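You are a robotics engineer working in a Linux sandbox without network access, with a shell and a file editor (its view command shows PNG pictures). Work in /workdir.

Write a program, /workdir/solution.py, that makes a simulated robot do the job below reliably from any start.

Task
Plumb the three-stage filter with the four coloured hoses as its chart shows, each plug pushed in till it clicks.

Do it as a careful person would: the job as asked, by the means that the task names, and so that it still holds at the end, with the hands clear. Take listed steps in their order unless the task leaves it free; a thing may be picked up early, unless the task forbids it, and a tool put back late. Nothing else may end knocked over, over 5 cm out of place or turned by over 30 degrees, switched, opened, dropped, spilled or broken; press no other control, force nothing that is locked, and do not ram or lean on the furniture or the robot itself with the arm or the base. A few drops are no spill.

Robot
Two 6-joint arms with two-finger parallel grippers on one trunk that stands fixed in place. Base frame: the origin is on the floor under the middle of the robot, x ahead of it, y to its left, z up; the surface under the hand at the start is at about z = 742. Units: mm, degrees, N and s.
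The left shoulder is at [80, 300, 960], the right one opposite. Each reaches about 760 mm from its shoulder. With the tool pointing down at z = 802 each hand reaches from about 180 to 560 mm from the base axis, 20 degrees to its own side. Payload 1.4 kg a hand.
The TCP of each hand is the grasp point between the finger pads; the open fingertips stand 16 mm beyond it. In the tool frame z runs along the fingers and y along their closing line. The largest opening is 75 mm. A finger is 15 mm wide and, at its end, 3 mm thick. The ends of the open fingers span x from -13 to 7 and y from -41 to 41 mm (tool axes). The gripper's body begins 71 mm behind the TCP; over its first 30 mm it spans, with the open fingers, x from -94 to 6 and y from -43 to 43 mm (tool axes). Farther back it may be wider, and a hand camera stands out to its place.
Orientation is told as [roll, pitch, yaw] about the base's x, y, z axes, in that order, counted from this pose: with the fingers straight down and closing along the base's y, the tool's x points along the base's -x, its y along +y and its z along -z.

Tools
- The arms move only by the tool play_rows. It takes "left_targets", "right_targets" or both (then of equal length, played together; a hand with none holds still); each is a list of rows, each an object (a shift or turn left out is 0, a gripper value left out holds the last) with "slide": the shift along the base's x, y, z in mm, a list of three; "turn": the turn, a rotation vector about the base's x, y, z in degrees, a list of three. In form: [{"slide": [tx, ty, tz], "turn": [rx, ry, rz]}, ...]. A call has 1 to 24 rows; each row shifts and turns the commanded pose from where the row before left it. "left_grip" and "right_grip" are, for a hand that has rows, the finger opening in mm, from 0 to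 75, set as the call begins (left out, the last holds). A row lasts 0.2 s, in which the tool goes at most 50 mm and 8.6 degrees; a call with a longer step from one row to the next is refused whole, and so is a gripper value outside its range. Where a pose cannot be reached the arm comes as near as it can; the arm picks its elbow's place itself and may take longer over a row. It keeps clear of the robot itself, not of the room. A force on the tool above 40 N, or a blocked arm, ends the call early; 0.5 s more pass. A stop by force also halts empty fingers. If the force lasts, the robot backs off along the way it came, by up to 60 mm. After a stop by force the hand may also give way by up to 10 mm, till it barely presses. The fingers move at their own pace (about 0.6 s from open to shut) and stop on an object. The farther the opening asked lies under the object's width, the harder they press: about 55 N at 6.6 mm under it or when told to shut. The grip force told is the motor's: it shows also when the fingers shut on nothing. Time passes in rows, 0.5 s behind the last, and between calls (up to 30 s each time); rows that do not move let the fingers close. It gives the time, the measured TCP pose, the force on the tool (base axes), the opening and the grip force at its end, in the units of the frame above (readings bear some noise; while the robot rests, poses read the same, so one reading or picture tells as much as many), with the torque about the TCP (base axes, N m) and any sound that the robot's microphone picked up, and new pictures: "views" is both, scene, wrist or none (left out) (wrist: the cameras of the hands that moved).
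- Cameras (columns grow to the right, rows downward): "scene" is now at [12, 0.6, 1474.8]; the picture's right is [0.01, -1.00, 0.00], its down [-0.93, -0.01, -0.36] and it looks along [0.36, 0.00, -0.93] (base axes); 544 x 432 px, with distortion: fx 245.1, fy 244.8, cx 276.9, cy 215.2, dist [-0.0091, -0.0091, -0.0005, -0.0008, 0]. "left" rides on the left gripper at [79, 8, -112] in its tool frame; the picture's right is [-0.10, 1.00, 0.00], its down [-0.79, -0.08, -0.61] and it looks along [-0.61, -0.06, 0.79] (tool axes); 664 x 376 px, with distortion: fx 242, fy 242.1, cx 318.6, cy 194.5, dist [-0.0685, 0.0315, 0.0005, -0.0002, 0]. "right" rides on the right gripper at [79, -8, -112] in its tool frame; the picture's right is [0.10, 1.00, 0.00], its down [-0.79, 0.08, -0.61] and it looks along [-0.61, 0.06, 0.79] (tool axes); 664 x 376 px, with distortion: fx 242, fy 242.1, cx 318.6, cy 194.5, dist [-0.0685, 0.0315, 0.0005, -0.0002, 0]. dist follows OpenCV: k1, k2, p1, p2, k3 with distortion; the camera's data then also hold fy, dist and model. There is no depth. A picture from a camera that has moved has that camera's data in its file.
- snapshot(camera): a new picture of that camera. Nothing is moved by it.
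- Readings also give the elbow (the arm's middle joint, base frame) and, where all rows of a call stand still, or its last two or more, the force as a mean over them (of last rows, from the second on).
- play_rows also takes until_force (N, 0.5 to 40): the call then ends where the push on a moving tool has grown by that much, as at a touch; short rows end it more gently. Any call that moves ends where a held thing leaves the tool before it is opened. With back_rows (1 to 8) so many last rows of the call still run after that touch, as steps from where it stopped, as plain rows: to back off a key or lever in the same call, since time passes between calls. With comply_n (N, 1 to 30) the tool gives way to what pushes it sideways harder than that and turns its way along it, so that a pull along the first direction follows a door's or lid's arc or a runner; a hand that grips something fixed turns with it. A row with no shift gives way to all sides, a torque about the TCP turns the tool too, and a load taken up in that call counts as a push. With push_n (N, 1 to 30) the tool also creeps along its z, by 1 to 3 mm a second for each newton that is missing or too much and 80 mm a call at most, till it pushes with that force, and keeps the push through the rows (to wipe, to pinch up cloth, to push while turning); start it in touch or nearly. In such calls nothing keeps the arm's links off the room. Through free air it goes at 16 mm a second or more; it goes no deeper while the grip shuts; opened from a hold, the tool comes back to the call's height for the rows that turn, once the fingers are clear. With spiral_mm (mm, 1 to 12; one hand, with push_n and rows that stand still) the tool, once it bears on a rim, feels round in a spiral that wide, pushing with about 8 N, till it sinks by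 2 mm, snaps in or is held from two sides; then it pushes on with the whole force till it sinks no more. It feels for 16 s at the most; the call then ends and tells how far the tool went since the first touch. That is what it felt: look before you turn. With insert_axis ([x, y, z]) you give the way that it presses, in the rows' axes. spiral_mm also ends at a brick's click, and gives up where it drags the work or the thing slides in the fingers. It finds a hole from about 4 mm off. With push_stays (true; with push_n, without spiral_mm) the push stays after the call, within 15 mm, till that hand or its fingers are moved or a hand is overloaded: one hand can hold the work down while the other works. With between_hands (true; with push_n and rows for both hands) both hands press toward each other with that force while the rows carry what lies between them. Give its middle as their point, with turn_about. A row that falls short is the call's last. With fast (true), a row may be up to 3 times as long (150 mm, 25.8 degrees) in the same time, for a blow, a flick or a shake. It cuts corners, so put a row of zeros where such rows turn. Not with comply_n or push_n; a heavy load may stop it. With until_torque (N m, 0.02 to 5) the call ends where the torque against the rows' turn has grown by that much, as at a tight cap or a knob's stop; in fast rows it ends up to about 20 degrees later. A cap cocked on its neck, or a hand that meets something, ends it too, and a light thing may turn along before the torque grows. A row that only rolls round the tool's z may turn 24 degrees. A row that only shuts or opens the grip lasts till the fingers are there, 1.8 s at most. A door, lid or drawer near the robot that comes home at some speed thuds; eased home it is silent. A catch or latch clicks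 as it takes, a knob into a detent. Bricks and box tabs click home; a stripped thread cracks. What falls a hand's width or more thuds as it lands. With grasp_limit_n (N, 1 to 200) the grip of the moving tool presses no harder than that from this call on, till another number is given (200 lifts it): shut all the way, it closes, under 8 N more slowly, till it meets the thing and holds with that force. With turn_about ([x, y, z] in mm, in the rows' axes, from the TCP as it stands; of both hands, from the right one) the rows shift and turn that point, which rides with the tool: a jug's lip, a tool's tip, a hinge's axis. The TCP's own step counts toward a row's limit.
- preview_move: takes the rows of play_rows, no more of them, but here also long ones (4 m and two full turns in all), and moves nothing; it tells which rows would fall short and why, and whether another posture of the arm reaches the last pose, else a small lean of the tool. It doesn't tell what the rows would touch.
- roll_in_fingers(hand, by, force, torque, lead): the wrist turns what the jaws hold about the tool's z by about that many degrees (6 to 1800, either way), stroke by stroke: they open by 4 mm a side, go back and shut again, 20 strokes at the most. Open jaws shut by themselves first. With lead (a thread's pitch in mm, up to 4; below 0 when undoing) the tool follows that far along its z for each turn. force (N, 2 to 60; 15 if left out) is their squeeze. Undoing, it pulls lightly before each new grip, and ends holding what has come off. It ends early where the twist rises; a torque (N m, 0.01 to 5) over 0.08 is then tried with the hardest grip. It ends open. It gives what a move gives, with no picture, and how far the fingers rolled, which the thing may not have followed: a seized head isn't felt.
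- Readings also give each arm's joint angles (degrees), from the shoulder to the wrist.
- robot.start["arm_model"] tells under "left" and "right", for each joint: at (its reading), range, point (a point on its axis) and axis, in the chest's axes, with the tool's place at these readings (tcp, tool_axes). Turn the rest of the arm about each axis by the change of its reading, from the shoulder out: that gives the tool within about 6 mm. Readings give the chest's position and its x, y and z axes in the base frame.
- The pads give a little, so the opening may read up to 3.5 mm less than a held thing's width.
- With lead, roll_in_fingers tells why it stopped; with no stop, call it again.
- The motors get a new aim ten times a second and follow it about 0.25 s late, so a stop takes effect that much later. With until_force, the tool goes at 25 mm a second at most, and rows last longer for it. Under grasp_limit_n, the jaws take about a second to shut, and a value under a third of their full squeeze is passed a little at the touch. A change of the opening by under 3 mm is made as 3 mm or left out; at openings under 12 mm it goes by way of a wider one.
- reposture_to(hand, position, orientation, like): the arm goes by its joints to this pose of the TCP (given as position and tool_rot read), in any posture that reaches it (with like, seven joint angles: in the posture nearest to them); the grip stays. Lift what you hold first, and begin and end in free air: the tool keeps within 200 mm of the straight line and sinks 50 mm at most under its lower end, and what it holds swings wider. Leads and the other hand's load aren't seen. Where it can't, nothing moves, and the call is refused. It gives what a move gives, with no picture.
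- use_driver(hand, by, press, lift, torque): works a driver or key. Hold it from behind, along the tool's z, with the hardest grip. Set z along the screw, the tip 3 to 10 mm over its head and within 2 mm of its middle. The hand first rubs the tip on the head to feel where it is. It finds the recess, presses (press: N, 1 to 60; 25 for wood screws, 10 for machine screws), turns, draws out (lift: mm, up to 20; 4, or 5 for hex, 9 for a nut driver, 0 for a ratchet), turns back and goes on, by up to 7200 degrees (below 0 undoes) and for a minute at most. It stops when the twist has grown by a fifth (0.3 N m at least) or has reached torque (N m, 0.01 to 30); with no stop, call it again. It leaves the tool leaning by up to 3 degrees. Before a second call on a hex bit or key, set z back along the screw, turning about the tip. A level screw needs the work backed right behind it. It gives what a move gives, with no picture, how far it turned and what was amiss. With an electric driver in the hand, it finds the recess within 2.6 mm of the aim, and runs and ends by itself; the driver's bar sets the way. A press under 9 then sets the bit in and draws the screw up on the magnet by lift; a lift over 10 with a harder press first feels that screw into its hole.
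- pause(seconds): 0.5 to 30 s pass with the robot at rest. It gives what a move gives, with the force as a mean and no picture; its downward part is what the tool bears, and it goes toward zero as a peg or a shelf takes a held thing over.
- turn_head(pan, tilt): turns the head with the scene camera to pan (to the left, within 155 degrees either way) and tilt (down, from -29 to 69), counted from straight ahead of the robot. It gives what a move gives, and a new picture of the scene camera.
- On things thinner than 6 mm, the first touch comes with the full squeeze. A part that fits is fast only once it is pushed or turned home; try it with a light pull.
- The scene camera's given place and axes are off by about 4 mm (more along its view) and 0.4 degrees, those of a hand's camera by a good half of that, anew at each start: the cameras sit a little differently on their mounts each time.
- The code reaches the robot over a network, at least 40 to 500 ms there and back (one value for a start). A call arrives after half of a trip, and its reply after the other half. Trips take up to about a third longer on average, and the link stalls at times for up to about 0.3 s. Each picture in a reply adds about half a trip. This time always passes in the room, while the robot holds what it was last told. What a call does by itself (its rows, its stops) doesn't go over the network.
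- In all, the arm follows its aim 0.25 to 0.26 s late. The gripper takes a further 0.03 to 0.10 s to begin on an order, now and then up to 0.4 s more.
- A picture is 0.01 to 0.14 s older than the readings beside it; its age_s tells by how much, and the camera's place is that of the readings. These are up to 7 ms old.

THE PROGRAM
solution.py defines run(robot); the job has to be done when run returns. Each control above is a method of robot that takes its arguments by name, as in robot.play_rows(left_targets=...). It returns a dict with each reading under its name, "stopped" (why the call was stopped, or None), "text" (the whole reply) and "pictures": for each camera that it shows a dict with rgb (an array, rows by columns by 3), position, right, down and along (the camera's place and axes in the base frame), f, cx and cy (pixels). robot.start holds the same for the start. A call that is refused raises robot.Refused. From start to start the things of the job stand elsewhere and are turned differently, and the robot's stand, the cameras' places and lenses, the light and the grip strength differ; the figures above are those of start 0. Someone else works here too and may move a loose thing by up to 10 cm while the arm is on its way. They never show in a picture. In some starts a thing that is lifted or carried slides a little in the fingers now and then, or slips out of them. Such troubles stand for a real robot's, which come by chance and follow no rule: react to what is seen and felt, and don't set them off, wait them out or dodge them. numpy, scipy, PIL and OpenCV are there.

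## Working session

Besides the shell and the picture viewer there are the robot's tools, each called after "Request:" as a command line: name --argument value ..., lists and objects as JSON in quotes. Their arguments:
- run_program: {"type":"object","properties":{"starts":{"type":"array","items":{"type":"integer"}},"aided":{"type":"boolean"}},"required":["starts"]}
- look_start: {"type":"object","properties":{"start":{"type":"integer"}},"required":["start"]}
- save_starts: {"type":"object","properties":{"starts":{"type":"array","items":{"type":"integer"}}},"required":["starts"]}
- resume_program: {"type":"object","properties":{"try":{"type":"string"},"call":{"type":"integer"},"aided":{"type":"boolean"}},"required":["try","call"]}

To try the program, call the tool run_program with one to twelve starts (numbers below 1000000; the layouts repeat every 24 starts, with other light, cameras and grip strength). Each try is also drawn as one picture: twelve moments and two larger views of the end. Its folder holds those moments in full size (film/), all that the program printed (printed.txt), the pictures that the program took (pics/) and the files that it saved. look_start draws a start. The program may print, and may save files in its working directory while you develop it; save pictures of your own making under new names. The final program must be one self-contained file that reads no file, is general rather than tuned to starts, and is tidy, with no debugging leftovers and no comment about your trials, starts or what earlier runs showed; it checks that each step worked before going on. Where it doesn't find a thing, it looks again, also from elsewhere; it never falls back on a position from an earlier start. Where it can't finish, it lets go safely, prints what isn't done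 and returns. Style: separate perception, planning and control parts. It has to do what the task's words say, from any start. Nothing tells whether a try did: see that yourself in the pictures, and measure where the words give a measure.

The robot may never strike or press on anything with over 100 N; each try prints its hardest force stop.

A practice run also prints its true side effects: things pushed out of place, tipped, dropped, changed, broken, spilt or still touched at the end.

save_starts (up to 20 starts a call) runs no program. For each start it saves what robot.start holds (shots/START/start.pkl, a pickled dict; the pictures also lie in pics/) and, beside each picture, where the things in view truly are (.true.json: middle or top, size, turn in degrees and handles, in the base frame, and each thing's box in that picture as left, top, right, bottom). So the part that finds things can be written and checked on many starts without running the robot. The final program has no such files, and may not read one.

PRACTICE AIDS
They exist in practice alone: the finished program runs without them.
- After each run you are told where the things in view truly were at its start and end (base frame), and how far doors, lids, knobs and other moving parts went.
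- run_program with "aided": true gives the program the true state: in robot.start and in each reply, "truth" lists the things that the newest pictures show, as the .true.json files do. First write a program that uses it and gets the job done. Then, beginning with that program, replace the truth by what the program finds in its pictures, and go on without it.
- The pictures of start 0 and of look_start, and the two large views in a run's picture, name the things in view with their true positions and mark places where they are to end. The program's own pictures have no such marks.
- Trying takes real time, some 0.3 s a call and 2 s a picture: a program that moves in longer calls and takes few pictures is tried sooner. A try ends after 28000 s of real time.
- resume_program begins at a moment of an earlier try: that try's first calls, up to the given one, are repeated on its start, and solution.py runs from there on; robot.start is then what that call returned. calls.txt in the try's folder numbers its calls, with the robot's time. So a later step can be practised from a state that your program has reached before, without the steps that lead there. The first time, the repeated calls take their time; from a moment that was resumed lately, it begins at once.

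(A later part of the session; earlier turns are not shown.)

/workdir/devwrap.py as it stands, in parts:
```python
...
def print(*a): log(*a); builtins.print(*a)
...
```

Request:
run_program --starts '[2421,2403,2400,2404,2408,2409,2410,2411,2412,2413,2416,2419]'

```text
start 2421: the program ran to its end; ended at 659 s after 428 calls; force stops 0; side effects: none; picture: runs/024_start2421/film.png
truly, at the start (base frame, mm): red hose middle [266.0, -77.0, 746.0]; red hose plug middle [341.0, -10.0, 749.0], turned 114.0 degrees; red hose plug middle [366.0, -65.0, 749.0], turned 114.0 degrees; yellow hose middle [274.0, 225.0, 746.0]; yellow hose plug middle [373.0, 203.0, 749.0], turned 60.0 degrees; yellow hose plug middle [343.0, 151.0, 749.0], turned 60.0 degrees; green hose middle [345.0, -258.0, 746.0]; green hose plug middle [416.0, -186.0, 749.0], turned 118.0 degrees; green hose plug middle [444.0, -239.0, 749.0], turned 118.0 degrees; blue hose middle [308.0, 16.0, 746.0]; blue hose plug middle [378.0, 87.0, 749.0], turned 121.0 degrees; blue hose plug middle [409.0, 35.0, 749.0], turned 121.0 degrees; scaled disc middle [365.0, -375.0, 750.0], turned -90.0 degrees; knurled nut middle [425.0, -505.0, 890.0], turned -90.0 degrees; spray guard middle [425.0, -505.0, 872.0], turned -90.0 degrees; black disc middle [425.0, -505.0, 868.0], turned -90.0 degrees
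truly, at the end (base frame, mm): red hose middle [371.0, 167.0, 859.0]; red hose plug middle [466.0, 200.0, 870.0], turned 90.0 degrees; red hose plug middle [466.0, 137.0, 869.0], turned 90.0 degrees; yellow hose middle [370.0, 62.0, 860.0]; yellow hose plug middle [466.0, 93.0, 870.0], turned 90.0 degrees; yellow hose plug middle [466.0, 32.0, 870.0], turned 90.0 degrees; green hose middle [371.0, -43.0, 859.0]; green hose plug middle [466.0, -12.0, 870.0], turned 90.0 degrees; green hose plug middle [466.0, -73.0, 869.0], turned 90.0 degrees; blue hose middle [370.0, -144.0, 860.0]; blue hose plug middle [466.0, -117.0, 870.0], turned 90.0 degrees; blue hose plug middle [466.0, -180.0, 869.0], turned 90.0 degrees; knurled nut middle [425.0, -505.0, 890.0], turned -90.0 degrees; spray guard middle [425.0, -505.0, 872.0], turned -90.0 degrees; black disc middle [425.0, -505.0, 868.0], turned -90.0 degrees; scrap tray middle [335.0, -650.0, 756.0], turned -90.0 degrees

start 2403: the program ran to its end; ended at 596 s after 377 calls; force stops 1, the hardest at 40 N; side effects: none; picture: runs/024_start2403/film.png
truly, at the start (base frame, mm): red hose middle [297.0, -60.0, 746.0]; red hose plug middle [372.0, 7.0, 749.0], turned 115.0 degrees; red hose plug middle [397.0, -47.0, 749.0], turned 115.0 degrees; yellow hose middle [314.0, 170.0, 746.0]; yellow hose plug middle [381.0, 246.0, 749.0], turned 121.0 degrees; yellow hose plug middle [412.0, 195.0, 749.0], turned 121.0 degrees; green hose middle [324.0, -144.0, 746.0]; green hose plug middle [421.0, -115.0, 749.0], turned 90.0 degrees; green hose plug middle [421.0, -175.0, 749.0], turned 90.0 degrees; blue hose middle [294.0, 77.0, 746.0]; blue hose plug middle [377.0, 136.0, 749.0],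 turned 108.0 degrees; blue hose plug middle [395.0, 78.0, 749.0], turned 108.0 degrees; scaled disc middle [365.0, -325.0, 750.0], turned -90.0 degrees; knurled nut middle [425.0, -455.0, 890.0], turned -90.0 degrees; spray guard middle [425.0, -455.0, 872.0], turned -90.0 degrees; black disc middle [425.0, -455.0, 868.0], turned -90.0 degrees
truly, at the end (base frame, mm): red hose middle [371.0, 218.0, 859.0]; red hose plug middle [466.0, 250.0, 870.0], turned 89.0 degrees; red hose plug middle [466.0, 187.0, 870.0], turned 90.0 degrees; yellow hose middle [370.0, 111.0, 859.0]; yellow hose plug middle [466.0, 143.0, 870.0], turned 90.0 degrees; yellow hose plug middle [466.0, 82.0, 870.0], turned 90.0 degrees; green hose middle [370.0, 7.0, 859.0]; green hose plug middle [466.0, 38.0, 870.0], turned 90.0 degrees; green hose plug middle [466.0, -23.0, 869.0], turned 90.0 degrees; blue hose middle [370.0, -98.0, 860.0]; blue hose plug middle [466.0, -67.0, 869.0], turned 90.0 degrees; blue hose plug middle [466.0, -130.0, 870.0], turned 89.0 degrees; knurled nut middle [425.0, -455.0, 890.0], turned -90.0 degrees; spray guard middle [425.0, -455.0, 872.0], turned -90.0 degrees; black disc middle [425.0, -455.0, 868.0], turned -90.0 degrees; scrap tray middle [335.0, -600.0, 756.0], turned -90.0 degrees

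start 2400: the program ran to its end; ended at 622 s after 392 calls; force stops 0; side effects: none; picture: runs/024_start2400/film.png
truly, at the start (base frame, mm): red hose middle [234.0, 62.0, 746.0]; red hose plug middle [328.0, 98.0, 749.0], turned 94.0 degrees; red hose plug middle [332.0, 38.0, 749.0], turned 94.0 degrees; yellow hose middle [274.0, 296.0, 748.0]; yellow hose plug middle [365.0, 332.0, 749.0], turned 95.0 degrees; yellow hose plug middle [370.0, 301.0, 750.0], turned 110.0 degrees; green hose middle [276.0, -59.0, 746.0]; green hose plug middle [372.0, -89.0, 749.0], turned 55.0 degrees; green hose plug middle [338.0, -138.0, 749.0], turned 55.0 degrees; blue hose middle [253.0, 236.0, 748.0]; blue hose plug middle [351.0, 223.0, 750.0], turned 65.0 degrees; blue hose plug middle [334.0, 176.0, 749.0], turned 70.0 degrees; knurled nut middle [375.0, -405.0, 890.0], turned -90.0 degrees; spray guard middle [375.0, -405.0, 872.0], turned -90.0 degrees; black disc middle [375.0, -405.0, 868.0], turned -90.0 degrees; scaled disc middle [315.0, -275.0, 750.0], turned -90.0 degrees
truly, at the end (base frame, mm): red hose middle [320.0, 267.0, 857.0]; red hose plug middle [415.0, 300.0, 869.0], turned 88.0 degrees; red hose plug middle [416.0, 237.0, 869.0], turned 90.0 degrees; yellow hose middle [320.0, 163.0, 867.0]; yellow hose plug middle [416.0, 132.0, 870.0], turned -90.0 degrees; yellow hose plug middle [416.0, 193.0, 870.0], turned -90.0 degrees; green hose middle [320.0, 57.0, 859.0]; green hose plug middle [416.0, 88.0, 870.0], turned 90.0 degrees; green hose plug middle [416.0, 27.0, 869.0], turned 90.0 degrees; blue hose middle [324.0, -48.0, 845.0]; blue hose plug middle [416.0, -17.0, 869.0], turned 89.0 degrees; blue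 hose plug middle [416.0, -80.0, 869.0], turned 90.0 degrees; knurled nut middle [375.0, -405.0, 890.0], turned -90.0 degrees; spray guard middle [375.0, -405.0, 872.0], turned -90.0 degrees; black disc middle [375.0, -405.0, 868.0], turned -90.0 degrees; scrap tray middle [285.0, -550.0, 756.0], turned -90.0 degrees

start 2404: the program ran to its end; ended at 558 s after 357 calls; force stops 0; side effects: none; picture: runs/024_start2404/film.png
truly, at the start (base frame, mm): red hose middle [316.0, -59.0, 746.0]; red hose plug middle [410.0, -22.0, 749.0], turned 95.0 degrees; red hose plug middle [414.0, -82.0, 749.0], turned 95.0 degrees; yellow hose middle [248.0, 174.0, 746.0]; yellow hose plug middle [343.0, 210.0, 749.0], turned 93.0 degrees; yellow hose plug middle [346.0, 150.0, 749.0], turned 93.0 degrees; green hose middle [312.0, -261.0, 746.0]; green hose plug middle [375.0, -182.0, 749.0], turned 124.0 degrees; green hose plug middle [409.0, -232.0, 749.0], turned 124.0 degrees; blue hose middle [261.0, 37.0, 746.0]; blue hose plug middle [352.0, 80.0, 749.0], turned 98.0 degrees; blue hose plug middle [360.0, 21.0, 749.0], turned 98.0 degrees; scaled disc middle [365.0, -375.0, 750.0], turned -90.0 degrees; knurled nut middle [425.0, -505.0, 890.0], turned -90.0 degrees; spray guard middle [425.0, -505.0, 872.0], turned -90.0 degrees; black disc middle [425.0, -505.0, 868.0], turned -90.0 degrees
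truly, at the end (base frame, mm): red hose middle [370.0, 168.0, 860.0]; red hose plug middle [466.0, 200.0, 870.0], turned 90.0 degrees; red hose plug middle [466.0, 137.0, 869.0], turned 90.0 degrees; yellow hose middle [370.0, 62.0, 861.0]; yellow hose plug middle [466.0, 93.0, 870.0], turned 90.0 degrees; yellow hose plug middle [466.0, 32.0, 870.0], turned 90.0 degrees; green hose middle [370.0, -43.0, 859.0]; green hose plug middle [466.0, -12.0, 870.0], turned 91.0 degrees; green hose plug middle [466.0, -73.0, 869.0], turned 90.0 degrees; blue hose middle [371.0, -148.0, 858.0]; blue hose plug middle [466.0, -117.0, 869.0], turned 90.0 degrees; blue hose plug middle [466.0, -180.0, 869.0], turned 91.0 degrees; knurled nut middle [425.0, -505.0, 890.0], turned -90.0 degrees; spray guard middle [425.0, -505.0, 872.0], turned -90.0 degrees; black disc middle [425.0, -505.0, 868.0], turned -90.0 degrees; scrap tray middle [335.0, -650.0, 756.0], turned -90.0 degrees

start 2408: the program ran to its end; ended at 753 s after 453 calls; force stops 0; side effects: none; picture: runs/024_start2408/film.png
truly, at the start (base frame, mm): red hose middle [297.0, 32.0, 748.0]; red hose plug middle [374.0, -28.0, 750.0], turned 36.0 degrees; red hose plug middle [347.0, -52.0, 749.0], turned 47.0 degrees; yellow hose middle [268.0, 230.0, 746.0]; yellow hose plug middle [369.0, 224.0, 749.0], turned 69.0 degrees; yellow hose plug middle [348.0, 168.0, 749.0], turned 69.0 degrees; green hose middle [312.0, -160.0, 746.0]; green hose plug middle [410.0, -188.0, 749.0], turned 57.0 degrees; green hose plug middle [377.0, -238.0, 749.0], turned 57.0 degrees; blue hose middle [326.0, 80.0, 748.0]; blue hose plug middle [419.0, 103.0, 749.0], turned 89.0 degrees; blue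 hose plug middle [422.0, 84.0, 750.0], turned 107.0 degrees; scaled disc middle [365.0, -375.0, 750.0], turned -90.0 degrees; knurled nut middle [425.0, -505.0, 890.0], turned -90.0 degrees; spray guard middle [425.0, -505.0, 872.0], turned -90.0 degrees; black disc middle [425.0, -505.0, 868.0], turned -90.0 degrees
truly, at the end (base frame, mm): red hose middle [370.0, 168.0, 860.0]; red hose plug middle [466.0, 200.0, 870.0], turned 90.0 degrees; red hose plug middle [466.0, 137.0, 870.0], turned 90.0 degrees; yellow hose middle [370.0, 62.0, 860.0]; yellow hose plug middle [466.0, 93.0, 870.0], turned 90.0 degrees; yellow hose plug middle [466.0, 32.0, 869.0], turned 90.0 degrees; green hose middle [370.0, -43.0, 859.0]; green hose plug middle [466.0, -12.0, 870.0], turned 90.0 degrees; green hose plug middle [466.0, -73.0, 869.0], turned 90.0 degrees; blue hose middle [370.0, -148.0, 859.0]; blue hose plug middle [466.0, -117.0, 869.0], turned 90.0 degrees; blue hose plug middle [466.0, -180.0, 870.0], turned 90.0 degrees; knurled nut middle [425.0, -505.0, 890.0], turned -90.0 degrees; spray guard middle [425.0, -505.0, 872.0], turned -90.0 degrees; black disc middle [425.0, -505.0, 868.0], turned -90.0 degrees; scaled disc middle [365.0, -375.0, 750.0], turned -90.0 degrees

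start 2409: the program ran to its end; ended at 694 s after 385 calls; force stops 1, the hardest at 40 N; side effects: none; picture: runs/024_start2409/film.png
truly, at the start (base frame, mm): red hose middle [323.0, 6.0, 746.0]; red hose plug middle [422.0, 27.0, 749.0], turned 85.0 degrees; red hose plug middle [416.0, -33.0, 749.0], turned 85.0 degrees; yellow hose middle [229.0, 177.0, 747.0]; yellow hose plug middle [289.0, 255.0, 750.0], turned 127.0 degrees; yellow hose plug middle [304.0, 234.0, 750.0], turned 144.0 degrees; green hose middle [285.0, -75.0, 746.0]; green hose plug middle [385.0, -91.0, 749.0], turned 64.0 degrees; green hose plug middle [358.0, -145.0, 749.0], turned 64.0 degrees; blue hose middle [244.0, 141.0, 749.0]; blue hose plug middle [347.0, 121.0, 749.0], turned 62.0 degrees; blue hose plug middle [303.0, 56.0, 750.0], turned 53.0 degrees; scaled disc middle [365.0, -325.0, 750.0], turned -90.0 degrees; knurled nut middle [425.0, -455.0, 890.0], turned -90.0 degrees; spray guard middle [425.0, -455.0, 872.0], turned -90.0 degrees; black disc middle [425.0, -455.0, 868.0], turned -90.0 degrees
truly, at the end (base frame, mm): red hose middle [371.0, 217.0, 859.0]; red hose plug middle [466.0, 250.0, 870.0], turned 90.0 degrees; red hose plug middle [466.0, 187.0, 870.0], turned 90.0 degrees; yellow hose middle [370.0, 112.0, 859.0]; yellow hose plug middle [466.0, 143.0, 870.0], turned 90.0 degrees; yellow hose plug middle [466.0, 82.0, 870.0], turned 90.0 degrees; green hose middle [370.0, 7.0, 859.0]; green hose plug middle [466.0, 38.0, 870.0], turned 90.0 degrees; green hose plug middle [466.0, -23.0, 869.0], turned 90.0 degrees; blue hose middle [370.0, -98.0, 859.0]; blue hose plug middle [466.0, -67.0, 869.0], turned 90.0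 degrees; blue hose plug middle [466.0, -130.0, 870.0], turned 90.0 degrees; knurled nut middle [425.0, -455.0, 890.0], turned -90.0 degrees; spray guard middle [425.0, -455.0, 872.0], turned -90.0 degrees; black disc middle [425.0, -455.0, 868.0], turned -90.0 degrees; scrap tray middle [335.0, -600.0, 756.0], turned -90.0 degrees

start 2410: the program ran to its end; ended at 891 s after 454 calls; force stops 2, the hardest at 52 N; side effects: none; picture: runs/024_start2410/film.png
truly, at the start (base frame, mm): red hose middle [267.0, -44.0, 746.0]; red hose plug middle [368.0, -30.0, 749.0], turned 81.0 degrees; red hose plug middle [356.0, -89.0, 749.0], turned 81.0 degrees; yellow hose middle [289.0, 161.0, 746.0]; yellow hose plug middle [379.0, 207.0, 749.0], turned 99.0 degrees; yellow hose plug middle [389.0, 148.0, 749.0], turned 99.0 degrees; green hose middle [262.0, -186.0, 746.0]; green hose plug middle [356.0, -149.0, 749.0], turned 94.0 degrees; green hose plug middle [361.0, -208.0, 749.0], turned 94.0 degrees; blue hose middle [267.0, 36.0, 746.0]; blue hose plug middle [362.0, 69.0, 749.0], turned 91.0 degrees; blue hose plug middle [366.0, 9.0, 749.0], turned 91.0 degrees; scaled disc middle [365.0, -375.0, 750.0], turned -90.0 degrees; spray guard middle [425.0, -505.0, 872.0], turned -90.0 degrees; black disc middle [425.0, -505.0, 868.0], turned -90.0 degrees; short divider middle [615.0, 513.0, 771.0], turned 0.0 degrees
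truly, at the end (base frame, mm): red hose middle [371.0, 168.0, 858.0]; red hose plug middle [466.0, 200.0, 869.0], turned 90.0 degrees; red hose plug middle [466.0, 137.0, 869.0], turned 90.0 degrees; yellow hose middle [370.0, 62.0, 859.0]; yellow hose plug middle [466.0, 93.0, 870.0], turned 90.0 degrees; yellow hose plug middle [466.0, 32.0, 869.0], turned 90.0 degrees; green hose middle [370.0, -44.0, 859.0]; green hose plug middle [466.0, -12.0, 870.0], turned 90.0 degrees; green hose plug middle [466.0, -73.0, 869.0], turned 90.0 degrees; blue hose middle [370.0, -148.0, 859.0]; blue hose plug middle [466.0, -117.0, 869.0], turned 90.0 degrees; blue hose plug middle [466.0, -180.0, 870.0], turned 90.0 degrees; knurled nut middle [425.0, -505.0, 890.0], turned -90.0 degrees; spray guard middle [425.0, -505.0, 872.0], turned -90.0 degrees; black disc middle [425.0, -505.0, 868.0], turned -90.0 degrees; scrap tray middle [335.0, -650.0, 756.0], turned -90.0 degrees
Trying again: a finger came down on something.

start 2411: the program ran to its end; ended at 608 s after 385 calls; force stops 0; side effects: none; picture: runs/024_start2411/film.png
truly, at the start (base frame, mm): red hose middle [292.0, 1.0, 746.0]; red hose plug middle [393.0, -6.0, 749.0], turned 69.0 degrees; red hose plug middle [371.0, -62.0, 749.0], turned 69.0 degrees; yellow hose middle [294.0, 151.0, 748.0]; yellow hose plug middle [366.0, 218.0, 749.0], turned 118.0 degrees; yellow hose plug middle [377.0, 197.0, 750.0], turned 136.0 degrees; green hose middle [273.0, -92.0, 746.0]; green hose plug middle [369.0, -123.0, 749.0], turned 55.0 degrees; green hose plug middle [335.0, -172.0, 749.0], turned 55.0 degrees; blue hose middle [305.0, 91.0, 748.0]; blue hose plug middle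 [406.0, 80.0, 749.0], turned 65.0 degrees; blue hose plug middle [379.0, 23.0, 749.0], turned 65.0 degrees; scaled disc middle [365.0, -375.0, 750.0], turned -90.0 degrees; knurled nut middle [425.0, -505.0, 890.0], turned -90.0 degrees; spray guard middle [425.0, -505.0, 872.0], turned -90.0 degrees; black disc middle [425.0, -505.0, 868.0], turned -90.0 degrees
truly, at the end (base frame, mm): red hose middle [371.0, 168.0, 859.0]; red hose plug middle [466.0, 200.0, 870.0], turned 89.0 degrees; red hose plug middle [466.0, 137.0, 870.0], turned 90.0 degrees; yellow hose middle [370.0, 61.0, 861.0]; yellow hose plug middle [466.0, 93.0, 870.0], turned 91.0 degrees; yellow hose plug middle [466.0, 32.0, 870.0], turned 90.0 degrees; green hose middle [370.0, -43.0, 859.0]; green hose plug middle [466.0, -12.0, 870.0], turned 91.0 degrees; green hose plug middle [466.0, -73.0, 869.0], turned 90.0 degrees; blue hose middle [370.0, -148.0, 859.0]; blue hose plug middle [466.0, -117.0, 869.0], turned 90.0 degrees; blue hose plug middle [466.0, -180.0, 870.0], turned 90.0 degrees; knurled nut middle [425.0, -505.0, 890.0], turned -90.0 degrees; spray guard middle [425.0, -505.0, 872.0], turned -90.0 degrees; black disc middle [425.0, -505.0, 868.0], turned -90.0 degrees; scrap tray middle [335.0, -650.0, 756.0], turned -90.0 degrees

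start 2412: the program ran to its end; ended at 753 s after 389 calls; force stops 0; side effects: none; picture: runs/024_start2412/film.png
truly, at the start (base frame, mm): red hose middle [326.0, 20.0, 746.0]; red hose plug middle [415.0, 65.0, 749.0], turned 101.0 degrees; red hose plug middle [426.0, 14.0, 749.0], turned 104.0 degrees; yellow hose middle [288.0, 325.0, 746.0]; yellow hose plug middle [387.0, 345.0, 749.0], turned 84.0 degrees; yellow hose plug middle [381.0, 286.0, 749.0], turned 84.0 degrees; green hose middle [285.0, 2.0, 748.0]; green hose plug middle [369.0, -46.0, 750.0], turned 44.0 degrees; green hose plug middle [351.0, -71.0, 749.0], turned 57.0 degrees; blue hose middle [267.0, 191.0, 746.0]; blue hose plug middle [368.0, 202.0, 749.0], turned 79.0 degrees; blue hose plug middle [356.0, 143.0, 749.0], turned 79.0 degrees; knurled nut middle [425.0, -405.0, 890.0], turned -90.0 degrees; spray guard middle [425.0, -405.0, 872.0], turned -90.0 degrees; black disc middle [425.0, -405.0, 868.0], turned -90.0 degrees; scaled disc middle [365.0, -275.0, 750.0], turned -90.0 degrees
truly, at the end (base frame, mm): red hose middle [370.0, 268.0, 857.0]; red hose plug middle [466.0, 300.0, 869.0], turned 89.0 degrees; red hose plug middle [466.0, 237.0, 869.0], turned 90.0 degrees; yellow hose middle [370.0, 162.0, 859.0]; yellow hose plug middle [466.0, 193.0, 870.0], turned 90.0 degrees; yellow hose plug middle [466.0, 132.0, 870.0], turned 90.0 degrees; green hose middle [370.0, 58.0, 859.0]; green hose plug middle [466.0, 88.0, 870.0], turned 89.0 degrees; green hose plug middle [466.0, 27.0, 869.0], turned 90.0 degrees; blue hose middle [371.0, -48.0, 857.0]; blue hose plug middle [466.0, -17.0, 869.0], turned 90.0 degrees; blue hose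 plug middle [466.0, -80.0, 869.0], turned 91.0 degrees; knurled nut middle [425.0, -405.0, 890.0], turned -90.0 degrees; spray guard middle [425.0, -405.0, 872.0], turned -90.0 degrees; black disc middle [425.0, -405.0, 868.0], turned -90.0 degrees; scrap tray middle [335.0, -550.0, 756.0], turned -90.0 degrees

start 2413: the program ran to its end; ended at 688 s after 450 calls; force stops 1, the hardest at 40 N; side effects: none; picture: runs/024_start2413/film.png
truly, at the start (base frame, mm): red hose middle [265.0, -53.0, 746.0]; red hose plug middle [363.0, -33.0, 749.0], turned 87.0 degrees; red hose plug middle [359.0, -75.0, 749.0], turned 95.0 degrees; yellow hose middle [254.0, 184.0, 746.0]; yellow hose plug middle [350.0, 217.0, 749.0], turned 92.0 degrees; yellow hose plug middle [352.0, 157.0, 749.0], turned 92.0 degrees; green hose middle [321.0, -135.0, 746.0]; green hose plug middle [421.0, -147.0, 749.0], turned 65.0 degrees; green hose plug middle [397.0, -202.0, 749.0], turned 66.0 degrees; blue hose middle [301.0, 84.0, 746.0]; blue hose plug middle [403.0, 87.0, 749.0], turned 74.0 degrees; blue hose plug middle [386.0, 29.0, 749.0], turned 74.0 degrees; scaled disc middle [365.0, -375.0, 750.0], turned -90.0 degrees; knurled nut middle [425.0, -505.0, 890.0], turned -90.0 degrees; spray guard middle [425.0, -505.0, 872.0], turned -90.0 degrees; black disc middle [425.0, -505.0, 868.0], turned -90.0 degrees
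truly, at the end (base frame, mm): red hose middle [371.0, 168.0, 859.0]; red hose plug middle [466.0, 200.0, 870.0], turned 90.0 degrees; red hose plug middle [466.0, 137.0, 869.0], turned 90.0 degrees; yellow hose middle [370.0, 61.0, 859.0]; yellow hose plug middle [466.0, 93.0, 870.0], turned 90.0 degrees; yellow hose plug middle [466.0, 32.0, 869.0], turned 90.0 degrees; green hose middle [370.0, -43.0, 860.0]; green hose plug middle [466.0, -12.0, 870.0], turned 91.0 degrees; green hose plug middle [466.0, -73.0, 869.0], turned 90.0 degrees; blue hose middle [370.0, -148.0, 860.0]; blue hose plug middle [466.0, -117.0, 870.0], turned 90.0 degrees; blue hose plug middle [466.0, -180.0, 870.0], turned 90.0 degrees; knurled nut middle [425.0, -505.0, 890.0], turned -90.0 degrees; spray guard middle [425.0, -505.0, 872.0], turned -90.0 degrees; black disc middle [425.0, -505.0, 868.0], turned -90.0 degrees; scrap tray middle [335.0, -650.0, 756.0], turned -90.0 degrees

start 2416: the program ran to its end; ended at 582 s after 373 calls; force stops 0; side effects: none; picture: runs/024_start2416/film.png
truly, at the start (base frame, mm): red hose middle [293.0, -21.0, 746.0]; red hose plug middle [391.0, 4.0, 749.0], turned 87.0 degrees; red hose plug middle [388.0, -56.0, 749.0], turned 87.0 degrees; yellow hose middle [261.0, 184.0, 746.0]; yellow hose plug middle [347.0, 236.0, 749.0], turned 104.0 degrees; yellow hose plug middle [362.0, 178.0, 749.0], turned 103.0 degrees; green hose middle [320.0, -238.0, 745.0]; green hose plug middle [396.0, -172.0, 749.0], turned 114.0 degrees; green hose plug middle [421.0, -227.0, 750.0], turned 114.0 degrees; blue hose middle [278.0, 104.0, 746.0]; blue hose plug middle [380.0, 116.0, 749.0], turned 80.0 degrees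; blue hose plug middle [367.0, 57.0, 749.0], turned 79.0 degrees; scaled disc middle [365.0, -375.0, 750.0], turned -90.0 degrees; knurled nut middle [425.0, -505.0, 890.0], turned -90.0 degrees; spray guard middle [425.0, -505.0, 872.0], turned -90.0 degrees; black disc middle [425.0, -505.0, 868.0], turned -90.0 degrees
truly, at the end (base frame, mm): red hose middle [371.0, 169.0, 859.0]; red hose plug middle [466.0, 200.0, 870.0], turned 89.0 degrees; red hose plug middle [466.0, 137.0, 869.0], turned 90.0 degrees; yellow hose middle [370.0, 62.0, 860.0]; yellow hose plug middle [466.0, 93.0, 870.0], turned 90.0 degrees; yellow hose plug middle [466.0, 32.0, 870.0], turned 90.0 degrees; green hose middle [370.0, -43.0, 860.0]; green hose plug middle [466.0, -12.0, 870.0], turned 91.0 degrees; green hose plug middle [466.0, -73.0, 870.0], turned 90.0 degrees; blue hose middle [371.0, -149.0, 859.0]; blue hose plug middle [466.0, -117.0, 869.0], turned 90.0 degrees; blue hose plug middle [466.0, -180.0, 870.0], turned 91.0 degrees; knurled nut middle [425.0, -505.0, 890.0], turned -90.0 degrees; spray guard middle [425.0, -505.0, 872.0], turned -90.0 degrees; black disc middle [425.0, -505.0, 868.0], turned -90.0 degrees; scrap tray middle [335.0, -650.0, 756.0], turned -90.0 degrees

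start 2419: the program ran to its end; ended at 702 s after 418 calls; force stops 0; side effects: none; picture: runs/024_start2419/film.png
truly, at the start (base frame, mm): red hose middle [316.0, -149.0, 749.0]; red hose plug middle [398.0, -90.0, 749.0], turned -36.0 degrees; red hose plug middle [347.0, -52.0, 751.0], turned -36.0 degrees; yellow hose middle [259.0, 106.0, 748.0]; yellow hose plug middle [364.0, 108.0, 749.0], turned 73.0 degrees; yellow hose plug middle [333.0, 33.0, 750.0], turned 64.0 degrees; green hose middle [319.0, -243.0, 746.0]; green hose plug middle [416.0, -241.0, 749.0], turned 73.0 degrees; green hose plug middle [411.0, -285.0, 749.0], turned 81.0 degrees; blue hose middle [328.0, 44.0, 746.0]; blue hose plug middle [426.0, 65.0, 749.0], turned 83.0 degrees; blue hose plug middle [422.0, 5.0, 749.0], turned 85.0 degrees; scaled disc middle [365.0, -475.0, 750.0], turned -90.0 degrees; short divider middle [615.0, 413.0, 771.0], turned 0.0 degrees; long divider middle [615.0, 447.0, 771.0], turned 0.0 degrees; short divider middle [615.0, 481.0, 771.0], turned 0.0 degrees
truly, at the end (base frame, mm): red hose middle [370.0, 68.0, 868.0]; red hose plug middle [466.0, 37.0, 869.0], turned -90.0 degrees; red hose plug middle [466.0, 100.0, 870.0], turned -90.0 degrees; yellow hose middle [370.0, -39.0, 859.0]; yellow hose plug middle [466.0, -7.0, 870.0], turned 90.0 degrees; yellow hose plug middle [466.0, -68.0, 869.0], turned 90.0 degrees; green hose middle [370.0, -143.0, 859.0]; green hose plug middle [466.0, -112.0, 869.0], turned 90.0 degrees; green hose plug middle [466.0, -173.0, 870.0], turned 90.0 degrees; blue hose middle [370.0, -248.0, 860.0]; blue hose plug middle [466.0, -217.0, 869.0], turned 90.0 degrees; blue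 hose plug middle [466.0, -280.0, 870.0], turned 90.0 degrees; knurled nut middle [425.0, -605.0, 890.0], turned -90.0 degrees; spray guard middle [425.0, -605.0, 872.0], turned -90.0 degrees; black disc middle [425.0, -605.0, 868.0], turned -90.0 degrees; scaled disc middle [365.0, -475.0, 750.0], turned -90.0 degrees
```

```bash
cd /workdir && python - <<'E'
import glob,os,re,cv2,numpy as np
d='runs/024_start2410'
snaps=[l.split() for l in open(d+'/calls.txt') if 'snapshot' in l or 'turn_head' in l]
fs=sorted((f for f in glob.glob(d+'/pics/*.png') if '/000_' not in f),key=lambda f:int(os.path.basename(f).split('_')[0]))
print(' '.join(f"{s[0]}{os.path.basename(f).split('_')[1][0]}" for s,f in zip(snaps,fs)))
print({re.sub(r'^\d+ [\d.]+ s ','',l.strip()) for l in open(d+'/calls.txt')})
E
```

```text
3s 4s 6r 8r 11l 15l 20l 24l 29s 31l 33l 35l 39l 44l 47l 52s 54l 56l 59r 63r 68r 71r 76s 78l 80l 83r 87r 92r 96r 100r 102r 108r 111r 114r 121r 125r 130r 133r 135r 137r 143r 146r 153s 155l 157l 160r 164r 169r 173r 176r 178r 182r 185r 193r 196l 200l 202l 207l 210l 212l 214l 216l 222l 227l 230l 233l 235l 237l 243l 246l 248l 251l 258s 260l 262l 264l 268l 273l 277l 279l 281l 285l 288l 294l 297l 300l 302l 307l 311l 315l 318l 326l 330l 332l 334l 337l 339s 341l 345l 350l 353l 355l 357l 363l 365l 368l 374s 376l 380l 385l 389l 392l 394l 396l 401l 403l 406l 414l 418l 420l 425l 428l 430l 432l 434l 440l 443l 450l 453r
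{'play_rows', 'snapshot'}
```

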